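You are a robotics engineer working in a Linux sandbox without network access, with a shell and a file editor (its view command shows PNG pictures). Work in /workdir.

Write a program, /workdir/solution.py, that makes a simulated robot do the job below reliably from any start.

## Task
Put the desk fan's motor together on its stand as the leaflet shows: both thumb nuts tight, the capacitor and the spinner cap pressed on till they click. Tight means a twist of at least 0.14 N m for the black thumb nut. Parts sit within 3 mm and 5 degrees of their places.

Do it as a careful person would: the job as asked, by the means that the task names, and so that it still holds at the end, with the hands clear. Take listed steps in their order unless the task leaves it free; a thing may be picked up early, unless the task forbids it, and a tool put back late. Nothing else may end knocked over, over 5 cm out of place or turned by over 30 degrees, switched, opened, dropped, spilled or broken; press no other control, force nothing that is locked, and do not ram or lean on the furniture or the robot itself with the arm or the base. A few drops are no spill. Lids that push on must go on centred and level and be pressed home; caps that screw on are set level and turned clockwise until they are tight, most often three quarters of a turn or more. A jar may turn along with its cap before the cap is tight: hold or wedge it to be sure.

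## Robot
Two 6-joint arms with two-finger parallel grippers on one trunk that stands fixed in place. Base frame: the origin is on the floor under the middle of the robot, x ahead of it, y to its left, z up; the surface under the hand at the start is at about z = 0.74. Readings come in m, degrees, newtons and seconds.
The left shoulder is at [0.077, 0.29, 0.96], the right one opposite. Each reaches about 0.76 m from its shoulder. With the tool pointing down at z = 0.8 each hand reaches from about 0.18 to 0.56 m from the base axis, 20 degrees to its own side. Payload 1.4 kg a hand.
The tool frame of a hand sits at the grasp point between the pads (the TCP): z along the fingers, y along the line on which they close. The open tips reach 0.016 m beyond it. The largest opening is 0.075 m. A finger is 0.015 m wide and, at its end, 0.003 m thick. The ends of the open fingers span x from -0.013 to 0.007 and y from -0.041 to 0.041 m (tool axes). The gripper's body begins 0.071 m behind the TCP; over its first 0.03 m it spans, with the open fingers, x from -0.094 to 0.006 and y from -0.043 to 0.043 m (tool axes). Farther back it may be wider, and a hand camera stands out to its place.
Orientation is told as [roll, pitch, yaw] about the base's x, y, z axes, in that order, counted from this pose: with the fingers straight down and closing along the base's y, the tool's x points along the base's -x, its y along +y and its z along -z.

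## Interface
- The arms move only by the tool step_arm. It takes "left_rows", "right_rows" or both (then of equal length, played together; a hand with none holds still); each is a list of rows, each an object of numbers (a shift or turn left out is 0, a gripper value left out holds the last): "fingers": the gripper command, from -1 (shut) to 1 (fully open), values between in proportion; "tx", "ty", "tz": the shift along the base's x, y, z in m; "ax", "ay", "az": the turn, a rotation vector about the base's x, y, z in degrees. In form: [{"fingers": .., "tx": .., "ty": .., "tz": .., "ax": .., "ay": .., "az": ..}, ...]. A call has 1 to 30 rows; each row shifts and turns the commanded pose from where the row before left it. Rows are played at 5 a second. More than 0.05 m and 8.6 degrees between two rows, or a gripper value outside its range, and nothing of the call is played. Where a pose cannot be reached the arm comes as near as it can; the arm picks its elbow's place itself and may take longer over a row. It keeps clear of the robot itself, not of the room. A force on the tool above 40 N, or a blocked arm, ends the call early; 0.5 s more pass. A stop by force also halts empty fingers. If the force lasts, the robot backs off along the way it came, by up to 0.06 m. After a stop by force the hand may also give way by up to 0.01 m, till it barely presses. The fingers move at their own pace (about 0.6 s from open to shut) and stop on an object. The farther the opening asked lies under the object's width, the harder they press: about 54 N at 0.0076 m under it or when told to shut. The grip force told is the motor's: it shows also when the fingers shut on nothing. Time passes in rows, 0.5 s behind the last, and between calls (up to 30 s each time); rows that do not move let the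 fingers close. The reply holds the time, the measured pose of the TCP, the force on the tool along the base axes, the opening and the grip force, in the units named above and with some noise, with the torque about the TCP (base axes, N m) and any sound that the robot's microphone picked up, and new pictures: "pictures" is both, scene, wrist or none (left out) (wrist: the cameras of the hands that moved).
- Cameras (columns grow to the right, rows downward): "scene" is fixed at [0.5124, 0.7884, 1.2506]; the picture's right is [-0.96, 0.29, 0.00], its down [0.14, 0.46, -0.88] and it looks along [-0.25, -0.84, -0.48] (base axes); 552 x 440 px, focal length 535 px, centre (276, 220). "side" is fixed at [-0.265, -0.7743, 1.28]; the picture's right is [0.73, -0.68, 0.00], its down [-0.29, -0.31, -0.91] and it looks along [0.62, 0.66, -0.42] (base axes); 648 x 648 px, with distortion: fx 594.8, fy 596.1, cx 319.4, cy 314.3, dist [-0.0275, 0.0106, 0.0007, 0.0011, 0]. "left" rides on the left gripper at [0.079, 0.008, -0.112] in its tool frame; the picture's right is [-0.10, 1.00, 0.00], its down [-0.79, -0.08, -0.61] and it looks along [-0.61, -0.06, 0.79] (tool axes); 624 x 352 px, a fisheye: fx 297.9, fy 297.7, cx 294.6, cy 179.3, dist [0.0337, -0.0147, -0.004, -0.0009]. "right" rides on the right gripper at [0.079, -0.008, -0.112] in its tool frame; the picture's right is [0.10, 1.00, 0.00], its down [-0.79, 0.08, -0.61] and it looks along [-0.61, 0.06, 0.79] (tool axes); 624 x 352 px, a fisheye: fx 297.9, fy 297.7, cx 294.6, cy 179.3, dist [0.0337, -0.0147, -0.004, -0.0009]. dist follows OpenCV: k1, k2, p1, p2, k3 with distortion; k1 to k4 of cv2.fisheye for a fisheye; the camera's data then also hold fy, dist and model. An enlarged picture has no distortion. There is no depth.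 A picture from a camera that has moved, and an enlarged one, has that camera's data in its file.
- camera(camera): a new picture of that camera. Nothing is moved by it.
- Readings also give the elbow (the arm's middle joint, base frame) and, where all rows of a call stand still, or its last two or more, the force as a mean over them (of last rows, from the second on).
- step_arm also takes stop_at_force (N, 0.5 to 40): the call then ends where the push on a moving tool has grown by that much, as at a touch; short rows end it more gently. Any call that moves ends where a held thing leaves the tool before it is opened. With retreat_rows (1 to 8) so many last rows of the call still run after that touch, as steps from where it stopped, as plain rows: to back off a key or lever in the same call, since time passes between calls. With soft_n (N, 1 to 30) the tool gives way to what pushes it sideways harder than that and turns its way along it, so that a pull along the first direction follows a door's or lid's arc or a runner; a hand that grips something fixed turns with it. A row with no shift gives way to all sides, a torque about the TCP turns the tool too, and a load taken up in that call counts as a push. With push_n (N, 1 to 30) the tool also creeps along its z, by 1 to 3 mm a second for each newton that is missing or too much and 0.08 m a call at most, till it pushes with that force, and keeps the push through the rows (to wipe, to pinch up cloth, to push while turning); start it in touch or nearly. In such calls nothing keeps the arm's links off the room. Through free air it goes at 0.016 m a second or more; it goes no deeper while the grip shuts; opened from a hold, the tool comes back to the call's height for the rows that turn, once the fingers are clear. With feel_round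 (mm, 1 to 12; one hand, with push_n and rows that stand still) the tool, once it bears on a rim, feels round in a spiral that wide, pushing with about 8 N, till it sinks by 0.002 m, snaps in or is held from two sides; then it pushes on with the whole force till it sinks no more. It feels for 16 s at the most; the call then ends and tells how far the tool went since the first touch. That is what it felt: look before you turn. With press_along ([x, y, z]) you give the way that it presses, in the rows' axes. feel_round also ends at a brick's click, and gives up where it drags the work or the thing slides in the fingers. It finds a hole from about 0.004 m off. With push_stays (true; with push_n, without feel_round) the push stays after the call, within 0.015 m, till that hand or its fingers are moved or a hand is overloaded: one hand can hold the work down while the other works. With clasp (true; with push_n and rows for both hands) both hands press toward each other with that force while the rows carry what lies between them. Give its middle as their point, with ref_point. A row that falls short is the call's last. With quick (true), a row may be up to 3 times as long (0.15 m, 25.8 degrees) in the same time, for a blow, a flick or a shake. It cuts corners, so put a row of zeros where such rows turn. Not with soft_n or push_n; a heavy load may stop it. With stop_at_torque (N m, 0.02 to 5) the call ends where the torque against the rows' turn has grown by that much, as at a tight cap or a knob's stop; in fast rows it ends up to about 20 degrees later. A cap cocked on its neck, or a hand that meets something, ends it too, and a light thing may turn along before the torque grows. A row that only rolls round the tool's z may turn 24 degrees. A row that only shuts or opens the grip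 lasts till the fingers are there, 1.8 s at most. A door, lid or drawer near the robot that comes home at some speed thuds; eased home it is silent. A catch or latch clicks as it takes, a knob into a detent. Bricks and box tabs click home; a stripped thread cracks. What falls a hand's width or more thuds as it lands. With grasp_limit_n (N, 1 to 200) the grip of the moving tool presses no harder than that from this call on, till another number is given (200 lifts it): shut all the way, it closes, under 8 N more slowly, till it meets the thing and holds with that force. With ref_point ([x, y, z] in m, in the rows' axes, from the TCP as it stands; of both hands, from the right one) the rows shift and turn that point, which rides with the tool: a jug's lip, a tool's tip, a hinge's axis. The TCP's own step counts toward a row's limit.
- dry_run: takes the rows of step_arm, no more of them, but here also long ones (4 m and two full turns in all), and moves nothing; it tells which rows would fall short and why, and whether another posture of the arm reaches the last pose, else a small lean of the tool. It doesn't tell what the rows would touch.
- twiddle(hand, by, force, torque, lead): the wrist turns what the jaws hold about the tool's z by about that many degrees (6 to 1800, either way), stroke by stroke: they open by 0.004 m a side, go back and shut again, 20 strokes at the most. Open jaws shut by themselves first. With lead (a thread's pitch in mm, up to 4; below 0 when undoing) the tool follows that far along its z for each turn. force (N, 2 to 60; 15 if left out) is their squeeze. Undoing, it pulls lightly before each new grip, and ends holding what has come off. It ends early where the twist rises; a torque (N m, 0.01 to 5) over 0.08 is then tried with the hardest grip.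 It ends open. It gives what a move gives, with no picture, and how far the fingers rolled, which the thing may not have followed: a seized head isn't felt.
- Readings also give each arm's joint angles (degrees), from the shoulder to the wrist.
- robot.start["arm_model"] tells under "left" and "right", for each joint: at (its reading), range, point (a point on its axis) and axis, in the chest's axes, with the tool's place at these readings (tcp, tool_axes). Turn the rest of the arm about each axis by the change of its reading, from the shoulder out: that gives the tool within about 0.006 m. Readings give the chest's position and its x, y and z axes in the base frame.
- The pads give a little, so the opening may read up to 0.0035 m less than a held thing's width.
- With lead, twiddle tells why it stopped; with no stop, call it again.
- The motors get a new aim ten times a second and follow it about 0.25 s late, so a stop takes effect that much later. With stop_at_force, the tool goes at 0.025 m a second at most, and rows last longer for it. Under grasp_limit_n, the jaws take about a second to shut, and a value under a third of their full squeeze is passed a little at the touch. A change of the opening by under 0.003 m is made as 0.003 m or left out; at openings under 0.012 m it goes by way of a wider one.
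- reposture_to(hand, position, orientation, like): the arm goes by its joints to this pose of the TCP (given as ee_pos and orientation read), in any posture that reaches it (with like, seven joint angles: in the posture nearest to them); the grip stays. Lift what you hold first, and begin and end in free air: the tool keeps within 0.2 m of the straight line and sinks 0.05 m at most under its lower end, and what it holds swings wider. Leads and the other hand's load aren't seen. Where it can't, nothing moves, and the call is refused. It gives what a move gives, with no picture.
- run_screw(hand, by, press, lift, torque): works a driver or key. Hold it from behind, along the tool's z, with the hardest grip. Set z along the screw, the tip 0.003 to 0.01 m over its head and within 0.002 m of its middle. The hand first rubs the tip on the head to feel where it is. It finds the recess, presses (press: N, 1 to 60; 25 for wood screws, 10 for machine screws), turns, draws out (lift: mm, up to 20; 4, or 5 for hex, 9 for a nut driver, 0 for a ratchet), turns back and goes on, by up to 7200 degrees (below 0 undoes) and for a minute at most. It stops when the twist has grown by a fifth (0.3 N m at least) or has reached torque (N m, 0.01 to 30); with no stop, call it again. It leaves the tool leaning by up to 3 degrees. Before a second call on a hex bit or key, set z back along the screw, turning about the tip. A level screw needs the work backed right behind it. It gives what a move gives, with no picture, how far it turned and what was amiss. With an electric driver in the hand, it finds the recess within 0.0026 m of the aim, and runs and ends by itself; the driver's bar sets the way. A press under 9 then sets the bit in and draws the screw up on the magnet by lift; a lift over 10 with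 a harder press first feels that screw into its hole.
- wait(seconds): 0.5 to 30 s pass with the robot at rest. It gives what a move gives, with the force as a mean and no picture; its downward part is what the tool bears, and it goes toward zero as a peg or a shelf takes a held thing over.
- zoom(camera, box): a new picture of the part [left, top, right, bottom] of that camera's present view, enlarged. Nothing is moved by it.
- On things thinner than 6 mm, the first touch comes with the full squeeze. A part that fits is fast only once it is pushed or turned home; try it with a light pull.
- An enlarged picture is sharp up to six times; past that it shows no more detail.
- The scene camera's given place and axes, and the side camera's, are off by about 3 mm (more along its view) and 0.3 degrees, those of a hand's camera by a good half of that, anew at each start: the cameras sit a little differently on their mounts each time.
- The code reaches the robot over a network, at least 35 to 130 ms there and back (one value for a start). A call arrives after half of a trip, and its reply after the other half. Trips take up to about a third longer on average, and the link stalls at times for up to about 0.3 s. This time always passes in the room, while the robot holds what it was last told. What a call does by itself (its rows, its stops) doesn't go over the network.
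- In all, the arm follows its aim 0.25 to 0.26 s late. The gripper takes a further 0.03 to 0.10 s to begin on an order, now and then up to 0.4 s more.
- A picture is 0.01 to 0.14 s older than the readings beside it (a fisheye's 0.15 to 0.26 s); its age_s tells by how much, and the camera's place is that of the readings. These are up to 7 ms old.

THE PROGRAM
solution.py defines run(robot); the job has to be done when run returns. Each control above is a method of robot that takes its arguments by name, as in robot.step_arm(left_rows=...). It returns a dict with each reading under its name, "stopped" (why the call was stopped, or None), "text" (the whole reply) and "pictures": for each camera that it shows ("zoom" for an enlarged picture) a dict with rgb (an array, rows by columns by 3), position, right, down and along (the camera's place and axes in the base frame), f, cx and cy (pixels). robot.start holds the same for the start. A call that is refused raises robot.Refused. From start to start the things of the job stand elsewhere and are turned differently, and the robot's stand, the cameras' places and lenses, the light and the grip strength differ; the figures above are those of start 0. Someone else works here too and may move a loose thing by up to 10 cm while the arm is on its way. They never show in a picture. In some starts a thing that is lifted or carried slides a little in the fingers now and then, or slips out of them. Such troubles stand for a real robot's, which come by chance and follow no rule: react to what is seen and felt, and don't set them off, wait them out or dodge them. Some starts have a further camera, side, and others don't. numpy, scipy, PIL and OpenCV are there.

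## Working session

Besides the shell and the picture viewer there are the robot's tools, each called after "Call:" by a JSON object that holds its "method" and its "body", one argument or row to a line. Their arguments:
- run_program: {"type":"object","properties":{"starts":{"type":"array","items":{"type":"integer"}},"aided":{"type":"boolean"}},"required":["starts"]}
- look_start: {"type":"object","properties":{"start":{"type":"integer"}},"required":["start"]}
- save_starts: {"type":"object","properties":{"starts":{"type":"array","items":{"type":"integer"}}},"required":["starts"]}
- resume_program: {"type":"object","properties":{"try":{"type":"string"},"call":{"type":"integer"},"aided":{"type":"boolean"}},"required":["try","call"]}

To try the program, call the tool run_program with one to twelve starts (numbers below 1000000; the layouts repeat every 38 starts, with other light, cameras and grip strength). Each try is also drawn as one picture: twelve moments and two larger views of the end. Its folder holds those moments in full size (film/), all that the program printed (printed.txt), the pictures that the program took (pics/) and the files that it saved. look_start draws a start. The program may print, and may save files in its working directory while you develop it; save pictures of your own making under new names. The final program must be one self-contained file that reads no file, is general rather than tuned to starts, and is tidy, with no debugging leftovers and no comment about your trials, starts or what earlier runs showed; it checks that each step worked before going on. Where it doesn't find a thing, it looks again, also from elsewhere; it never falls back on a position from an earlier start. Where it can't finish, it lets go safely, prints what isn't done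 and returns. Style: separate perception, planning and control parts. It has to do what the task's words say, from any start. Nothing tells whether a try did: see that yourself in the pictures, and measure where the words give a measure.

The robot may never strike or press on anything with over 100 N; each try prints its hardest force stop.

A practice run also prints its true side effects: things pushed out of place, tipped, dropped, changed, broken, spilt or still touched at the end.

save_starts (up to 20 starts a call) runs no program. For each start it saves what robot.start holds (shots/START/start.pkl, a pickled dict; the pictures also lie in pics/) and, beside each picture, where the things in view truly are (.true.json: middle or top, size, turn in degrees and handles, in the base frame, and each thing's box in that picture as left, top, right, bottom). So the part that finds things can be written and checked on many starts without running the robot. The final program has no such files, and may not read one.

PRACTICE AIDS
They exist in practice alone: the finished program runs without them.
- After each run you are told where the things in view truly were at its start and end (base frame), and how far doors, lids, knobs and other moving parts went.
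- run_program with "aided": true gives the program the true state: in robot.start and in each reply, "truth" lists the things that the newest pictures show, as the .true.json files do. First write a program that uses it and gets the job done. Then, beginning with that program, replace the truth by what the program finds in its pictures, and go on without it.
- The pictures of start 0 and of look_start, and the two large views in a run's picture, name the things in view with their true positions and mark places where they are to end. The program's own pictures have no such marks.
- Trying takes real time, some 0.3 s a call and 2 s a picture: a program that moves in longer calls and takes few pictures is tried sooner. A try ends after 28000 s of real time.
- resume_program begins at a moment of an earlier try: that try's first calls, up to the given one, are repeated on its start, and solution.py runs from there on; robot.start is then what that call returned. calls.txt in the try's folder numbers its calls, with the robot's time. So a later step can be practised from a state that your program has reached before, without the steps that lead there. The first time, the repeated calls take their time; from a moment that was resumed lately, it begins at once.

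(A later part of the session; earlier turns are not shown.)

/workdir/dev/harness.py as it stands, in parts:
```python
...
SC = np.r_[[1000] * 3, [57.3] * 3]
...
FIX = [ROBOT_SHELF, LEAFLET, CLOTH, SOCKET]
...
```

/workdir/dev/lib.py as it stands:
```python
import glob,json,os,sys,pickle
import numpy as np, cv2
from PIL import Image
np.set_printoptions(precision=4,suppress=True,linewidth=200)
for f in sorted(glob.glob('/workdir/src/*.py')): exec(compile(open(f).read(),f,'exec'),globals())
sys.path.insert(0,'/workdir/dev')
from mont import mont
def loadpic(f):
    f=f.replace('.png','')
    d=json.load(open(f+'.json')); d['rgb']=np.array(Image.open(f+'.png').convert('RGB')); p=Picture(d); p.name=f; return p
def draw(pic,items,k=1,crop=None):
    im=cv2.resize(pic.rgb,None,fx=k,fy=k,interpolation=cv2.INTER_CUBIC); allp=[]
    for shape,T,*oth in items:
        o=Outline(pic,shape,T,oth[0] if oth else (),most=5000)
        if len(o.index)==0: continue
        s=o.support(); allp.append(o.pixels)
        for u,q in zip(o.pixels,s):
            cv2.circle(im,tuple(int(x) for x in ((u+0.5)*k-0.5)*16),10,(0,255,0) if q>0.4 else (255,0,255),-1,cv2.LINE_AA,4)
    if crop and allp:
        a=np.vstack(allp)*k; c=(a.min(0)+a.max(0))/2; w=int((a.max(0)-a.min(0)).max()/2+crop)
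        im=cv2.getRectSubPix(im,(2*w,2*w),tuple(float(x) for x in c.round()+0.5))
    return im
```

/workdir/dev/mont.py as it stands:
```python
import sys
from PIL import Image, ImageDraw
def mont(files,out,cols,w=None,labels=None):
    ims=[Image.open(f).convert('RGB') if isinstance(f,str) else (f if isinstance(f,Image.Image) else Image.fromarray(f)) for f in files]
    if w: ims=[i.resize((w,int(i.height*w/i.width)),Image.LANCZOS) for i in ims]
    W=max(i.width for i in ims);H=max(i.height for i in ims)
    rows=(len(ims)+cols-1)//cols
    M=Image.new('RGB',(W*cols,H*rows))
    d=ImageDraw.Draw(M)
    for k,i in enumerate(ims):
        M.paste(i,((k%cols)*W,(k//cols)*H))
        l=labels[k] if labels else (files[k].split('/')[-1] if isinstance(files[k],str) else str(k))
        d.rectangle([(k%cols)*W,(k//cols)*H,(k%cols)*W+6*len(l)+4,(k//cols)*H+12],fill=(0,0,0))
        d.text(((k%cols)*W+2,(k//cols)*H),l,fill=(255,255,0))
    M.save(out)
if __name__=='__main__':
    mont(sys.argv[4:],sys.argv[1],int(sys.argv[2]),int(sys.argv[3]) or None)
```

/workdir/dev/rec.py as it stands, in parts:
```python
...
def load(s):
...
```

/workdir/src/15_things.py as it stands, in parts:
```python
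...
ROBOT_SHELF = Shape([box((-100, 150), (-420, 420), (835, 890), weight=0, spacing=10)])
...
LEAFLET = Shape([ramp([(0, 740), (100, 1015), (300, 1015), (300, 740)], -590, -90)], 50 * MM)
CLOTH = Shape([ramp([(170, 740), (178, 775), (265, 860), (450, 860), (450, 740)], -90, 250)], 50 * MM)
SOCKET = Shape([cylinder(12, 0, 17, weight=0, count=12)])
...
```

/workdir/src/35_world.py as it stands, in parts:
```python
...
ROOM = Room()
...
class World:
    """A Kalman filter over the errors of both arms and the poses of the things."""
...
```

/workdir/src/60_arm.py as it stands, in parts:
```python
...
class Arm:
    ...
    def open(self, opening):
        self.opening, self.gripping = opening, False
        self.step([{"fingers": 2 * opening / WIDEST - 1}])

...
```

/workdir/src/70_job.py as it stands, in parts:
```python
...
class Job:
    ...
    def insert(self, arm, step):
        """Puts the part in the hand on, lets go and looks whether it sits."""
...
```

```bash
cd /workdir && cat > dev/ov.py <<'EOF'
import sys,glob
sys.path.insert(0,'/workdir/dev')
from mont import mont
run=glob.glob('/workdir/runs/'+sys.argv[1])[0]; fs=[]
for a in sys.argv[2:]:
    if '/' in a: run=glob.glob('/workdir/runs/'+a.strip('/'))[0]; continue
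    lo,_,hi=a.partition('-'); fs+=[f for f in sorted(glob.glob(run+'/ov/*.jpg')) if int(lo)<=int(f.split('/')[-1][:4])<=int(hi or lo)]
from PIL import Image
ims=[]
for f in fs:
    i=Image.open(f); i.thumbnail((400,400)); ims.append(i)
mont(ims,'/workdir/v/a.png',min(4,len(ims)),None,['']*len(ims)); print(len(ims))
EOF
python3 dev/ov.py 031_start5 57 69 81 84 194 213 234
```

```text
8
```

View /workdir/v/a.png

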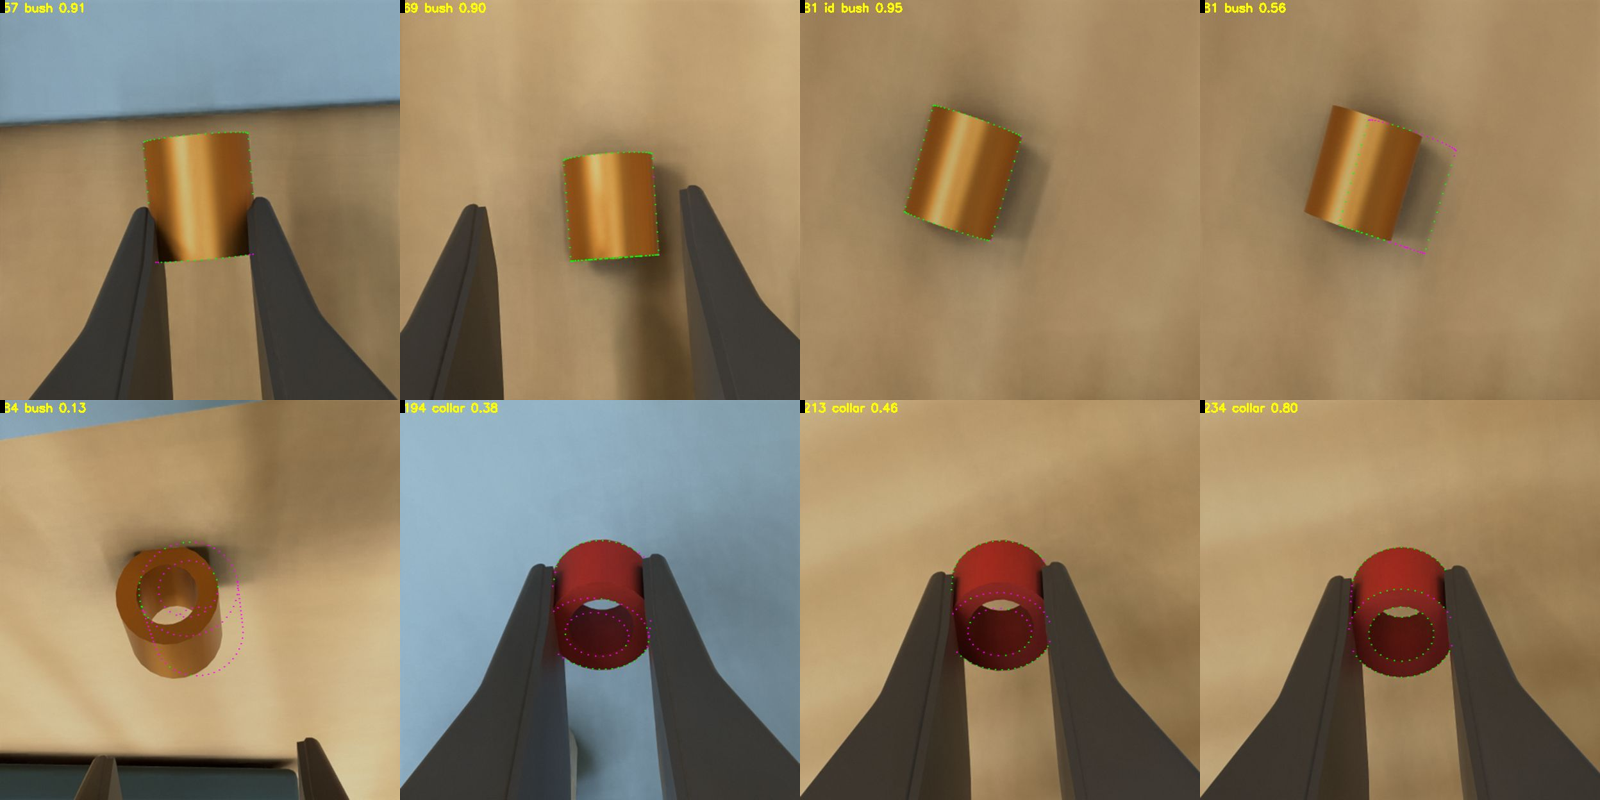

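```bash
cd /workdir && awk -F'[][ ]' '($2>=48 && $2<=55) || ($2>=68 && $2<=79)' runs/031_start5/dev.txt | grep -E "step|glide" | cut -c1-190; ls runs/031_start5/pics | sed -n '40,50p'; sed -n '66,72p' runs/031_start5/calls.txt | cut -c1-200; ls runs/031_start5/film
```

```text
[49 131]    step l 3  [369.8 238.5 773.6] F [0.3, 0.3, 1.2] M [0.02, 0.09, 0.02] g 26.3  
[49 131]      glide [  1.76  -0.12 -10.8 ] -> [ 0.02  0.16  0.01  0.1  -0.04 -0.26] lag [ 0.11  0.7   0.17 -0.04  0.12 -0.04] 
[50 133]    step l 5  [372.7 237.7 757. ] F [-1.3, 0.6, 1.6] M [-0.01, 0.0, 0.01] g 26.3  
[50 133]      glide [  0.32  -0.15 -18.01] -> [ 2.59 -0.89  1.41 -0.29 -0.37 -0.02] lag [-0.12  0.81 -0.07 -0.15 -0.22  0.3 ] 
[51 134]    step l 2  [372.1 236.7 757.2] F [1.1, -1.7, 2.4] M [-0.08, 0.05, 0.02] g 26.3  
[51 134]      glide [-2.59  0.89 -1.41] -> [ 2.25 -0.58  1.59 -0.2  -0.37  0.02] lag [ 0.28  0.84  0.51 -0.01 -0.03  0.25] 
[52 135]    step l 2  [372.1 236.7 757.1] F [-0.2, 0.3, 3.1] M [-0.07, 0.01, 0.02] g 26.3  
[52 135]      glide [-2.25  0.58 -1.59] -> [ 2.25 -0.59  1.5  -0.19 -0.37 -0.08] lag [ 0.27  0.86  0.46  0.06 -0.05  0.32] 
[53 136]    step l 2  [371.9 236.4 757.1] F [1.3, -0.3, 3.2] M [-0.03, 0.05, 0.05] g 26.3  
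[53 136]      glide [-2.25  0.59 -1.5 ] -> [ 2.05 -0.89  1.49 -0.2  -0.37 -0.08] lag [ 0.23  0.87  0.47  0.22 -0.27  0.28] 
[54 137]    step l 2  [372.1 236.9 757.1] F [0.8, -0.4, 2.7] M [-0.04, 0.03, 0.05] g 26.3  
[54 137]      glide [-2.05  0.89 -1.49] -> [ 2.18 -0.7   1.5  -0.09 -0.37 -0.13] lag [ 0.06  0.84  0.51  0.03 -0.12  0.31] 
[55 138]    step l 1 {'grasp_limit_n': 50} [371.6 237.4 756.8] F [0.3, 0.7, 2.5] M [-0.08, 0.03, 0.05] g 12.2  
[68 158]    step l 6  [394.2 193.8 785.4] F [-0.2, 0.4, 1.2] M [-0.04, -0.02, 0.01] g 26.3  
[70 161]    step l 3  [395.2 195.  774.1] F [-1.4, 0.8, 1.0] M [-0.02, 0.06, -0.03] g 26.3  
[70 161]      glide [  3.24   0.98 -10.87] -> [-1.03  0.43 -0.04 -0.05  0.11  0.06] lag [ 0.04  0.83 -0.59 -0.12  0.34 -0.01] 
[71 162]    step l 5  [395.8 194.7 767.9] F [-1.2, 1.8, 5.2] M [-0.64, 0.12, 0.03] g 26.3  
[71 162]      glide [  1.35  -0.43 -17.96] -> [-0.65  0.38 11.63  0.37  0.74 -0.22] lag [-0.04  1.1  -0.09 -0.59  0.28  0.21] 
[72 164]    step l 3  [396.  194.4 767.4] F [-2.7, 2.2, 9.8] M [-1.06, 0.18, 0.0] g 26.3  
[72 164]      glide [  0.65  -0.38 -11.63] -> [-0.45  0.1  11.12  0.47  0.74 -0.21] lag [-0.04  1.11  0.72 -0.6  -0.01  0.36] 
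[73 165]    step l 3  [397.5 194.  766.5] F [0.1, 0.0, 13.1] M [-1.38, 0.34, 0.05] g 26.3  
[73 165]      glide [  0.45  -0.1  -11.12] -> [ 0.93 -0.7  10.28  0.32  0.99 -0.7 ] lag [ 0.01  1.12  0.73 -0.61  0.03  0.63] 
[74 166]    step l 3  [397.8 194.4 766.2] F [-1.4, 1.4, 15.6] M [-1.68, 0.41, -0.09] g 26.3  
[74 166]      glide [ -0.93   0.7  -10.28] -> [ 1.11 -0.68 10.    0.32  0.91 -0.72] lag [ 0.01  1.13  0.74 -0.61 -0.01  0.64] 
[75 167]    step l 3  [397.9 194.  765.9] F [0.5, -0.7, 17.8] M [-2.03, 0.49, -0.03] g 26.3  
[75 167]      glide [ -1.11   0.68 -10.  ] -> [ 1.29 -0.8   9.78  0.11  0.6  -0.71] lag [-0.07  1.14  0.68 -0.61 -0.01  0.65] 
[76 168]    step l 1 {'grasp_limit_n': 50} [387.7 194.7 767. ] F [-4.9, 0.2, 18.2] M [-2.01, 0.2, -0.53] g 0.0  
[77 169]    step l 3  [387.3 194.1 767.3] F [-1.2, -0.1, 14.1] M [-1.54, 0.23, -0.24] g 0.0  
[78 170]    step l 1  [399.  193.3 767.1] F [2.0, 0.0, 12.8] M [-1.44, 0.42, 0.03] g 25.9  
[79 171]    step l 2  [399.6 193.4 766.6] F [0.9, -1.4, 10.9] M [-1.19, 0.34, -0.14] g 26.3  
[79 171]      glide [-0.08  0.    5.  ] -> [ 0.66  0.08 -5.25 -0.52 -0.94 -0.11] lag [ 0.   -0.67 -0.04  0.61 -0.12  0.05] 
033_left.png
034_zoom.json
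034_zoom.png
035_zoom.json
035_zoom.png
037_zoom.json
037_zoom.png
040_zoom.json
040_zoom.png
058_zoom.json
058_zoom.png
66 151.3 s zoom
67 154.4 s camera
68 158.5 s step_arm
69 158.5 s zoom
70 160.8 s step_arm
71 162.4 s step_arm
72 163.6 s step_arm
00_0s.png
01_39s.png
02_95s.png
03_151s.png
04_220s.png
05_310s.png
06_430s.png
07_593s.png
08_777s.png
09_959s.png
10_1128s.png
11_1250s.png
```

```bash
cd /workdir && ls runs/031_start5/pics | wc -l; ls runs/031_start5/pics | grep -v json | tr '\n' ' ' | cut -c1-900; cat > dev/ck.py <<'EOF'
from lib import *
exec(open('/workdir/dev/harness.py').read().split("class Logged")[0]); SC = np.r_[[1000] * 3, [57.3] * 3]
def world_of(ck):
    d = pickle.load(open(ck, 'rb')); w = World(d['start']); items = [ROOM] + w.hands + w.things; FIX = [ROBOT_SHELF, LEAFLET, CLOTH, SOCKET]
    w.covariance = d['P']; w.workplace = d['workplace']; w.keep_out = []; w.fixtures = [(FIX[k], T) for k, T in d['fixtures']]
    for h, x in zip(w.hands, d['hands']):
        h.model.errors, h.model.trail, h.mount, h.q, h.gap, h.q_when_seen, h.width = x['errors'], x['trail'], x['mount'], x['q'], x['gap'], x['qs'], x['width']; h.load = x['load'] and items[x['load']]
    for t, (p, local, missing, fitted) in zip(w.things, d['things']): t.parent, t.local, t.missing, t.fitted = items[p], local, missing, fitted
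    return w
EOF
```

```text
344
000_left.png 000_right.png 000_scene.png 000_side.png 001_left.png 002_zoom.png 003_right.png 009_left.png 013_right.png 014_zoom.png 016_zoom.png 017_zoom.png 021_right.png 022_zoom.png 023_zoom.png 025_zoom.png 026_zoom.png 028_zoom.png 029_zoom.png 033_left.png 034_zoom.png 035_zoom.png 037_zoom.png 040_zoom.png 058_zoom.png 061_zoom.png 062_left.png 065_zoom.png 075_zoom.png 078_left.png 086_zoom.png 087_left.png 089_zoom.png 103_zoom.png 104_left.png 107_zoom.png 110_zoom.png 111_left.png 114_zoom.png 122_zoom.png 125_left.png 132_zoom.png 133_left.png 136_zoom.png 146_zoom.png 148_zoom.png 149_zoom.png 158_zoom.png 159_zoom.png 162_zoom.png 163_right.png 166_zoom.png 172_zoom.png 175_zoom.png 176_zoom.png 185_zoom.png 186_zoom.png 190_zoom.png 191_left.png 193_zoom.png 200_zoom.png 202_zoom.png 203_zoom.png 216_zoom.png 217_zoom.png 220_zoom.png 221_left.png 223_zoom.png 228_zoom.p
```

```bash
cd /workdir && cat mk.sh && wc -l src/*.py && cat src/00_head.py src/10_solid.py src/15_things.py
```

```text
#!/bin/bash
cd /workdir; rm -f solution.py
for f in src/*.py; do cat $f >> solution.py; printf '\n\n' >> solution.py; done
if [ -n "$1" ]; then cat dev/harness.py dev/$1.py >> solution.py; else truncate -s -2 solution.py; fi
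python3 -m py_compile solution.py && rm -rf __pycache__ && wc -l solution.py
   147 src/00_head.py
   156 src/10_solid.py
   143 src/15_things.py
   218 src/20_fit.py
   102 src/25_find.py
   150 src/30_kin.py
   186 src/35_world.py
   253 src/40_eyes.py
   408 src/50_plan.py
   192 src/60_arm.py
   202 src/65_seat.py
   304 src/70_job.py
  2461 total
"""Puts the desk fan's motor together on its stand, in the order of the leaflet.

The parts of the program, from top to bottom:
  geometry    rotations and rigid poses (4 x 4 matrices, metres)
  shapes      the stand, the parts and the hand as convex solids with round holes
  perception  finds the parts by colour and fits their shapes to the edges in the pictures
  arm model   kinematics, and the error of the readings as learnt from the pictures
  planning    chooses views, grasps and paths that are in reach and clear
  control     moves the arms and takes the pictures
  the job     the steps of the leaflet, each checked before the next
"""
import functools
import itertools

import cv2
import numpy as np
from scipy.spatial import ConvexHull
from scipy.spatial.transform import Rotation

MM = 0.001
UP = np.array([0.0, 0.0, 1.0])
TABLE = 0.74
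BOARD_TOP = TABLE + 8 * MM


# ======================================================================================
# Geometry
# ======================================================================================

def unit(v):
    v = np.asarray(v, float)
    return v / np.maximum(np.linalg.norm(v, axis=-1, keepdims=True), 1e-12)


def turn(vector):
    """Rotation matrix of a rotation vector in radians."""
    return cv2.Rodrigues(np.asarray(vector, float).reshape(3, 1))[0]


def turns(axis, radians):
    """Rotation matrices about one unit axis, for an array of angles."""
    cross = np.cross(np.eye(3), axis)
    radians = np.asarray(radians, float)[..., None, None]
    return np.eye(3) + np.sin(radians) * cross + (1 - np.cos(radians)) * (cross @ cross)


def turn_vector(rotation):
    return Rotation.from_matrix(rotation).as_rotvec()


def about(axis, degrees):
    return turn(unit(axis) * np.radians(degrees))


def yawed(degrees):
    return about(UP, degrees)


def swing(a, b):
    """The smallest rotation that takes direction a to direction b."""
    a, b = unit(a), unit(b)
    axis = np.cross(a, b)
    if np.linalg.norm(axis) < 1e-9:
        axis = np.cross(a, np.eye(3)[np.argmin(np.abs(a))])
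    return about(axis, angle_between(a, b))


def angle_between(a, b):
    return float(np.degrees(np.arccos(np.clip(unit(a) @ unit(b), -1, 1))))


def heading(v):
    return float(np.degrees(np.arctan2(v[1], v[0])))


def wrap(degrees, period=360.0):
    return (degrees + period / 2) % period - period / 2


def distance_to_line(points, a, b):
    """Of points from the stretch between a and b."""
    share = np.clip(np.sum((points - a) * (b - a), -1) / np.sum((b - a) ** 2, -1), 0, 1)
    return np.linalg.norm(points - a - share[..., None] * (b - a), axis=-1)


def pose(position=(0, 0, 0), rotation=None):
    """One pose, or a stack of them."""
    position, rotation = np.asarray(position, float), np.eye(3) if rotation is None else np.asarray(rotation)
    out = np.zeros(np.broadcast_shapes(position.shape[:-1], rotation.shape[:-2]) + (4, 4))
    out[..., :3, :3], out[..., :3, 3], out[..., 3, 3] = rotation, position, 1
    return out


def inverse(T):
    back = np.swapaxes(T[..., :3, :3], -1, -2)
    return pose(-np.einsum("...ij,...j->...i", back, T[..., :3, 3]), back)


def carry(T, points):
    """Points (or one point) moved by a pose, or by each pose of a stack."""
    points = np.asarray(points, float)
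    origin = T[..., None, :3, 3] if points.ndim > 1 else T[..., :3, 3]
    return points @ np.swapaxes(T[..., :3, :3], -1, -2) + origin


def shifted(T, shift):
    return pose(T[..., :3, 3] + shift, T[..., :3, :3])


def raised(T, heights):
    return shifted(T, np.multiply.outer(heights, UP))


def turned_about(T, point, rotation):
    return pose(point, rotation) @ pose(-np.asarray(point)) @ T


def nudged(T, twist):
    """T shifted by twist[:3] and turned about its own origin by twist[3:]."""
    return pose(T[:3, 3] + twist[:3], turn(twist[3:]) @ T[:3, :3])


def twist_between(A, B):
    """The twist with nudged(A, twist) == B."""
    return np.r_[B[:3, 3] - A[:3, 3], turn_vector(B[:3, :3] @ A[:3, :3].T)]


def lever(offset):
    """Turns a twist into that of a point at this offset."""
    return np.block([[np.eye(3), np.cross(offset, np.eye(3))], [np.zeros((3, 3)), np.eye(3)]])


def both(rotation):
    """Rotates both halves of a twist."""
    return np.kron(np.eye(2), rotation)


def doubt_of(shift, tilt, spin=None, frame=np.eye(3)):
    """Covariance of a twist that is known to within shift (m), tilt and spin (degrees)."""
    angles = np.broadcast_to(tilt, 2).tolist() + [tilt if spin is None else spin]
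    return both(frame) @ np.diag(np.r_[np.broadcast_to(shift, 3), np.radians(angles)] ** 2) @ both(frame).T


def tilt_of(T):
    return angle_between(T[:3, 2], UP)


# ======================================================================================
# Shapes
# ======================================================================================

class Solid:
    """A convex body, given by points in mm, with round holes (x, y, radius) along z.

    It keeps points on its edges with the normals of the two faces that meet there. An edge
    shows in a picture where it is sharp or where it lies on the outline. A solid of weight 0
    only hides what is behind it. A sheet has no edges but the line through its points.
    """

    def __init__(self, points, holes=(), weight=1.0, spacing=1.5, sheet=False):
        points = np.asarray(points, float) * MM
        hull = ConvexHull(points)
        self.corners = points[hull.vertices]
        self.planes = hull.equations[np.unique(hull.equations.round(6) + 0.0, axis=0, return_index=True)[1]]
        self.holes = np.array(holes, float).reshape(-1, 3) * MM
        self.centre = (points.min(0) + points.max(0)) / 2
        self.half = points.max(0) - self.centre
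        self.radius = np.linalg.norm(points - self.centre, axis=1).max()
        normals = hull.equations[:, :3]
        lines = []
        for face, (triangle, neighbours) in enumerate(zip(hull.simplices, hull.neighbors)):
            for k, other in enumerate(neighbours):
                if other > face and normals[face] @ normals[other] < 1 - 1e-8:
                    lines.append((points[triangle[k - 1]], points[triangle[k - 2]], normals[face], normals[other]))
        if sheet:
            lines = [(a, b, UP, -UP) for a, b in zip(points, points[1:])]
        for x, y, r in self.holes:
            count = int(np.clip(r / MM * 6, 20, 60))
            for side, z in ((1, points[:, 2].max()), (-1, points[:, 2].min())):
                rim = ring(r * (1 + 3.3 / count ** 2), z, x, y, count)
                for a, b in zip(rim, np.roll(rim, 1, axis=0)):
                    lines.append((a, b, side * UP, unit([x, y, z] - (a + b) / 2)))
        rows = []
        for a, b, first, second in lines:
            length = np.linalg.norm(b - a)
            count = int(np.ceil(length / (spacing * MM)))
            rows += [np.r_[a + (b - a) * (k + 0.5) / count, (b - a) / length, first, second, weight * length / count]
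                     for k in range(count)]
        self.edges = np.array(rows).reshape(-1, 13)

    def blocks(self, points, eye):
        """Whether the body stands between each point and the eye."""
        rays = eye - points
        lengths = np.linalg.norm(rays, axis=1)
        rays = rays / lengths[:, None]
        result = np.zeros(len(points), bool)
        near = np.flatnonzero(np.linalg.norm(np.cross(self.centre - points, rays), axis=1) < self.radius)
        if len(near) == 0:
            return result
        start, rays = points[near], rays[near]
        slope = rays @ self.planes[:, :3].T
        height = start @ self.planes[:, :3].T + self.planes[:, 3] + 0.08 * MM
        reach = -height / np.where(np.abs(slope) < 1e-9, 1e-9, slope)
        enter = np.maximum(np.where(slope < -1e-9, reach, -np.inf).max(1), 0.0)
        leave = np.minimum(np.where(slope >= -1e-9, reach, np.inf).min(1), lengths[near])
        hit = leave > enter
        leave = np.where(hit, leave, enter)
        for x, y, r in self.holes:
            ends = [np.linalg.norm((start + rays * t[:, None])[:, :2] - (x, y), axis=1) for t in (enter, leave)]
            hit &= np.maximum(*ends) > r + 0.08 * MM
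        result[near] = hit
        return result

    def distance(self, points):
        """A lower bound of each point's distance from the body; negative inside."""
        result = (points @ self.planes[:, :3].T + self.planes[:, 3]).max(1)
        for x, y, r in self.holes[self.holes[:, 2] > 10 * MM]:
            result = np.maximum(result, r - np.hypot(points[:, 0] - x, points[:, 1] - y))
        return result


class Shape:
    """A rigid thing made of solids. Its probes are the points that stand for it in tests of clearance."""

    def __init__(self, solids, probe_spacing=3 * MM):
        self.solids = list(solids)
        self.corners = np.vstack([s.corners for s in self.solids])
        self.centre = (self.corners.min(0) + self.corners.max(0)) / 2
        self.radius = np.linalg.norm(self.corners - self.centre, axis=1).max()
        self.hull = self.corners[ConvexHull(self.corners).vertices]
        edges = np.vstack([s.edges for s in self.solids])
        self.probes = edges[np.unique(np.round(edges[:, :3] / probe_spacing), axis=0, return_index=True)[1], :3]
        edges = edges[edges[:, 12] > 0]
        self.points, self.tangents = edges[:, 0:3], edges[:, 3:6]
        self.first, self.second, self.lengths = edges[:, 6:9], edges[:, 9:12], edges[:, 12]
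        self.sharp = np.einsum("ij,ij->i", self.first, self.second) < 0.75

    def blocks(self, points, eye):
        hidden = np.zeros(len(points), bool)
        for solid in self.solids:
            free = np.flatnonzero(~hidden)
            hidden[free] = solid.blocks(points[free], eye)
        return hidden

    def distance(self, points, most):
        """Each point's distance from the shape, as far as it is less than most."""
        result = np.full(len(points), most)
        near = np.flatnonzero(np.linalg.norm(points - self.centre, axis=1) < self.radius + most)
        for solid in self.solids if len(near) else []:
            index = near[np.all(np.abs(points[near] - solid.centre) < solid.half + most, axis=1)]
            result[index] = np.minimum(result[index], solid.distance(points[index]))
        return result

    def edges_seen_from(self, eye):
        """Indices of the edge points that show from the eye (given in the shape's own frame)."""
        rays = eye - self.points
        first = np.einsum("ij,ij->i", rays, self.first) > 0
        second = np.einsum("ij,ij->i", rays, self.second) > 0
        index = np.flatnonzero((first != second) | (self.sharp & first))
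        return index[~self.blocks(self.points[index], eye)]


def lowest(shape, poses):
    return carry(poses, shape.hull)[..., 2].min(-1)


def ring(radius, z, x=0.0, y=0.0, count=36):
    angles = (np.arange(count) + 0.5) * 2 * np.pi / count
    return np.c_[x + radius * np.cos(angles), y + radius * np.sin(angles), np.full(count, z)]


def lathe(profile, x=0.0, y=0.0, bore=0.0, count=36, **options):
    """A round solid from (radius, z) pairs."""
    points = np.vstack([ring(r * (1 + 3.3 / count ** 2), z, x, y, count) for r, z in profile])
    return Solid(points, [(x, y, bore)] if bore else (), **options)


def cylinder(radius, bottom, top, x=0.0, y=0.0, **options):
    return lathe([(radius, bottom), (radius, top)], x, y, **options)


def box(xs, ys, zs, **options):
    return Solid(list(itertools.product(xs, ys, zs)), **options)


def ramp(section, low, high):
    """A solid that only stands in the way, from its (x, z) section and its ends in y."""
    return Solid([(x, y, z) for x, z in section for y in (low, high)], weight=0, spacing=50)


def slab(half, corner, bottom, top, **options):
    """A square plate with rounded corners."""
    spots = itertools.product((corner - half, half - corner), repeat=2)
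    return Solid(np.vstack([ring(corner * 1.008, z, x, y, 24) for x, y in spots for z in (bottom, top)]), **options)


def rounded_box(xs, ys, zs, radius, **options):
    ball = np.vstack([ring(np.cos(a), np.sin(a), count=12) for a in np.radians(np.arange(-75, 76, 30))])
    ball = radius * ball / np.abs(ball).max(0)
    spots = itertools.product(*[(low + radius, high - radius) for low, high in (xs, ys, zs)])
    return Solid(np.vstack([ball + spot for spot in spots]), **options)




def corner_spots(half=25.5):
    return list(itertools.product((half, -half), repeat=2))


def stand_shape():
    """The stand, seen from the motor's axis on the table; x points to the capacitor's clip."""
    solids = [rounded_box((-60, 85), (-55, 55), (2, 14), 2.7), slab(31.05, 4.7, 14, 17.45),
              cylinder(12, 17.45, 24.9, bore=7.9, count=48)]
    solids += [cylinder(5.15, 17.45, 37, x, y) for x, y in corner_spots()]
    tip = [(2.4 * np.cos(a), 84.2 + 2.4 * np.sin(a)) for a in np.radians([0, 20, 40, 60, 80])]
    for s in (1, -1):
        solids += [lathe([(2.4, 37)] + tip, 25.5 * s, 25.5 * s, count=24),
                   box((29.4 * s, 31.1 * s), (-21, 21), (17.45, 23.5)),
                   box((-21, 21), (29.4 * s, 31.1 * s), (17.45, 23.5)),
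                   box((49.4, 71), (19 * s, 21.85 * s), (14, 20.7)),
                   box((49.4, 52.3), (9.1 * s, 19 * s), (14, 20.7)),
                   box((68.1, 71), (9.1 * s, 19 * s), (14, 20.7))]
    return Shape(solids)


def stator_shape():
    holes = [(x, y, 3.1) for x, y in corner_spots()] + [(0, 0, 18.25)]
    return Shape([slab(31, 5.2, 0, 18, holes=holes), cylinder(27, 18, 26, bore=19, weight=0),
                  cylinder(27, -8, 0, bore=19, weight=0)])


def rotor_shape():
    return Shape([lathe([(3, 0), (3.95, 1), (3.95, 16.2)], weight=0.3),
                  lathe([(15.95, 16.2), (17.15, 17.4), (17.15, 33), (15.95, 34.2)], count=48),
                  lathe([(3.98, 34.2), (3.98, 68), (2.97, 69)]), lathe([(2.97, 69), (2.97, 104), (2, 105)])])


def cap_shape():
    dome = [(12.08 * np.cos(a), 12.1 + 10.05 * np.sin(a)) for a in np.radians([0, 8, 20, 32, 45, 58, 72, 86])]
    return Shape([cylinder(12.1, 0, 12.1, bore=3.3), lathe(dome)])


def shell_shape():
    vents = [(19 * np.cos(a), 19 * np.sin(a), 3.87) for a in np.radians(np.arange(22.5, 360, 45))]
    solids = [slab(31, 5, 13, 16, holes=[(x, y, 3.1) for x, y in corner_spots()] + vents + [(0, 0, 4.3)]),
              cylinder(9, 16, 21, bore=4.3)]
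    solids += [cylinder(5.4, 0, 13, x, y, bore=3.1, weight=0.5) for x, y in corner_spots()]
    for s in (1, -1):
        solids += [box((29.2 * s, 31 * s), (-21, 21), (4, 13), weight=0.5),
                   box((-21, 21), (29.2 * s, 31 * s), (4, 13), weight=0.5)]
    return Shape(solids)


def blade_shape():
    rim = np.array([(16.3, 7.4, 14.9), (32, 18.3, 14.9), (42.4, 29.3, 15.1), (49.3, 34.2, 15.2), (57.8, 36.2, 15.4),
                    (69.5, 33.1, 15.3), (86.3, 11.7, 10.8), (84, -19.3, 6.1), (65, -41.1, 2.8), (51.6, -45.4, 2.8),
                    (40.4, -44, 2.6), (32.7, -39.2, 2.5), (25.9, -31.8, 2.5), (13.9, -11.6, 2.6)])
    return Shape([cylinder(18.05, 0, 25.9, bore=3.25, count=48)]
                 + [Solid(rim @ yawed(a).T, weight=0.15, sheet=True) for a in (0, 120, 240)])


def finger_solids(side, gap):
    """A finger in the tool's frame: its tip, its shank and its foot."""
    def section(z, back, inner, front_outer, back_outer):
        corners = [(6.7, inner), (6.7, front_outer), (back, inner), (back, back_outer)]
        return [(x, side * (gap / MM / 2 + y), z) for x, y in corners]

    end = [(x, side * (gap / MM / 2 + y), 16) for x in (-3.3, 5.5) for y in (0.7, 2.0)]
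    knee, root = section(-13.2, -31, 0.8, 7.6, 4.1), section(-56, -68, 3, 25.7, 8)
    solids = [Solid(end + section(15, -4.3, 0.5, 2.6, 1.5) + knee, spacing=1.0), Solid(knee + root, spacing=3),
              Solid(root + section(-71, -94, 3, 25.7, 14), weight=0, spacing=6)]
    for solid in solids[:2]:
        solid.edges[np.min(np.abs(solid.edges[:, 2:3] / MM - (-13.2, -56)), axis=1) < 0.01, 12] = 0
    return solids


@functools.lru_cache(maxsize=None)
def hand_of_gap(millimetres):
    body = [box((-94, 7), (-50, 50), (-101, -70), weight=0, spacing=10),
            cylinder(33, -170, -101, -44, weight=0, spacing=12, count=12),
            box((-90, 10), (-40, 40), (-275, -170), weight=0, spacing=20),
            box((-15, 80), (-14, 14), (-145, -125), weight=0, spacing=10)]
    fingers = finger_solids(1, millimetres * MM) + finger_solids(-1, millimetres * MM)
    shape = Shape(fingers + body)
    shape.sharp[:] = False
    return shape


def hand_shape(gap):
    """The hand in the tool's frame, without its camera."""
    return hand_of_gap(round(gap / MM * 2) / 2)


PAD = np.array([1, 0, 10]) * MM
CAMERA_BODY = Shape([lathe([(12, -146), (22, -132), (22, -116), (12, -102)], 88, 0, count=8, weight=0, spacing=8)])
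ROBOT_SHELF = Shape([box((-100, 150), (-420, 420), (835, 890), weight=0, spacing=10)])

UNKNOWN_TABLE = Shape([ramp([(150, 740), (150, 865), (520, 865), (580, 1020), (900, 1020), (900, 740)], -700, 500)], 50 * MM)
LEAFLET = Shape([ramp([(0, 740), (100, 1015), (300, 1015), (300, 740)], -590, -90)], 50 * MM)
CLOTH = Shape([ramp([(170, 740), (178, 775), (265, 860), (450, 860), (450, 740)], -90, 250)], 50 * MM)
SOCKET = Shape([cylinder(12, 0, 17, weight=0, count=12)])


class Kind:
    """A kind of thing. Lengths come in mm.

    fold: how many turns about its z look alike (0: it is round). two_way: it is the same upside down.
    seats: where it belongs on the stand. mouth: how far over a seat it begins to engage.
    widths: across x, y and, if it may be taken by its ends, z. holds: the heights at which the pads may take it.
    """

    def __init__(self, name, colours, shape, fold, two_way=False, seats=(), mouth=0, widths=(), holds=(), weight=0.1):
        self.name, self.colours, self.shape = name, colours, shape
        self.fold, self.two_way, self.weight = fold, two_way, weight
        self.seats = [pose(np.array(seat) * MM) for seat in seats]
        self.mouth, self.widths, self.holds = mouth * MM, np.array(widths) * MM, np.array(holds) * MM
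        self.middle = shape.centre if fold == 1 else shape.centre * UP
        self.flip = pose(2 * self.middle * UP, about((0, 1, 0), 180))
        self.alike = pose(rotation=turns(UP, np.linspace(0, 2 * np.pi, fold or 36, endpoint=False)))
        if two_way:
            self.alike = np.concatenate([self.alike, self.alike @ self.flip])
        self.tumbles = len(widths) == 3
        self.sides = [about((0, 1, 0), 90)] * (self.tumbles or not fold) + [about((1, 0, 0), 90)] * bool(self.tumbles and fold)


STAND = Kind("stand", ["blue"], stand_shape(), 1, widths=(62, 62), holds=(21,), weight=0)
BUSH = Kind("bush", ["bronze"], Shape([cylinder(7.15, 0, 16.2, bore=4.3, count=48)]), 0, True,
            seats=[(0, 0, 18)], mouth=7, widths=(14, 14, 16), holds=(13, 11, 8))
STATOR = Kind("stator", ["bronze", "black", "grey"], stator_shape(), 4, True,
              seats=[(0, 0, 37)], mouth=49.5, widths=(62, 62), holds=(8, 11), weight=2.3)
ROTOR = Kind("rotor", ["grey", "white"], rotor_shape(), 0,
             seats=[(0, 0, 22)], mouth=25, widths=(8, 8), holds=(56, 62), weight=1.5)
COLLAR = Kind("collar", ["red"], Shape([cylinder(7.06, 0, 11.1, bore=4.35, count=48)]), 0, True,
              seats=[(0, 0, 56.2)], mouth=71, widths=(14, 14, 11), holds=(5.5, 7.5))
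SHELL = Kind("shell", ["white", "grey"], shell_shape(), 4,
             seats=[(0, 0, 55)], mouth=59, widths=(62, 62), holds=(8, 11), weight=0.4)
NUT = Kind("thumb nut", ["black"], Shape([cylinder(9.9, 3, 13.1, bore=2.9, count=48), cylinder(6, 0, 3, bore=2.9)]), 0,
           seats=[(25.5, 25.5, 71), (-25.5, -25.5, 71)], mouth=15.5, widths=(20, 20, 13), holds=(8, 10))
CAPACITOR = Kind("capacitor", ["yellow"], Shape([rounded_box((-7, 7), (-18, 18), (0, 25), 1.6)]), 2,
                 seats=[(60.2, 0, 14)], mouth=7, widths=(14, 36, 25), holds=(16, 12.5))
BLADE = Kind("fan blade", ["teal"], blade_shape(), 3,
             seats=[(0, 0, 90.5)], mouth=36.5, widths=(36, 36), holds=(20.5, 22), weight=0.3)
CAP = Kind("spinner cap", ["white"], cap_shape(), 0, seats=[(0, 0, 117)], mouth=10, widths=(24, 24, 21), holds=(7, 9))
STAND_TOP = Shape(STAND.shape.solids[1:])
SMALL_BOARD = Kind("small board", ["pale blue"], Shape([box((-135, 135), (-70, 70), (0, 8), spacing=3)], 8 * MM), 2)
LARGE_BOARD = Kind("large board", ["dark wood"], Shape([box((-145, 145), (-100, 100), (0, 8), spacing=3)], 8 * MM), 2)
```

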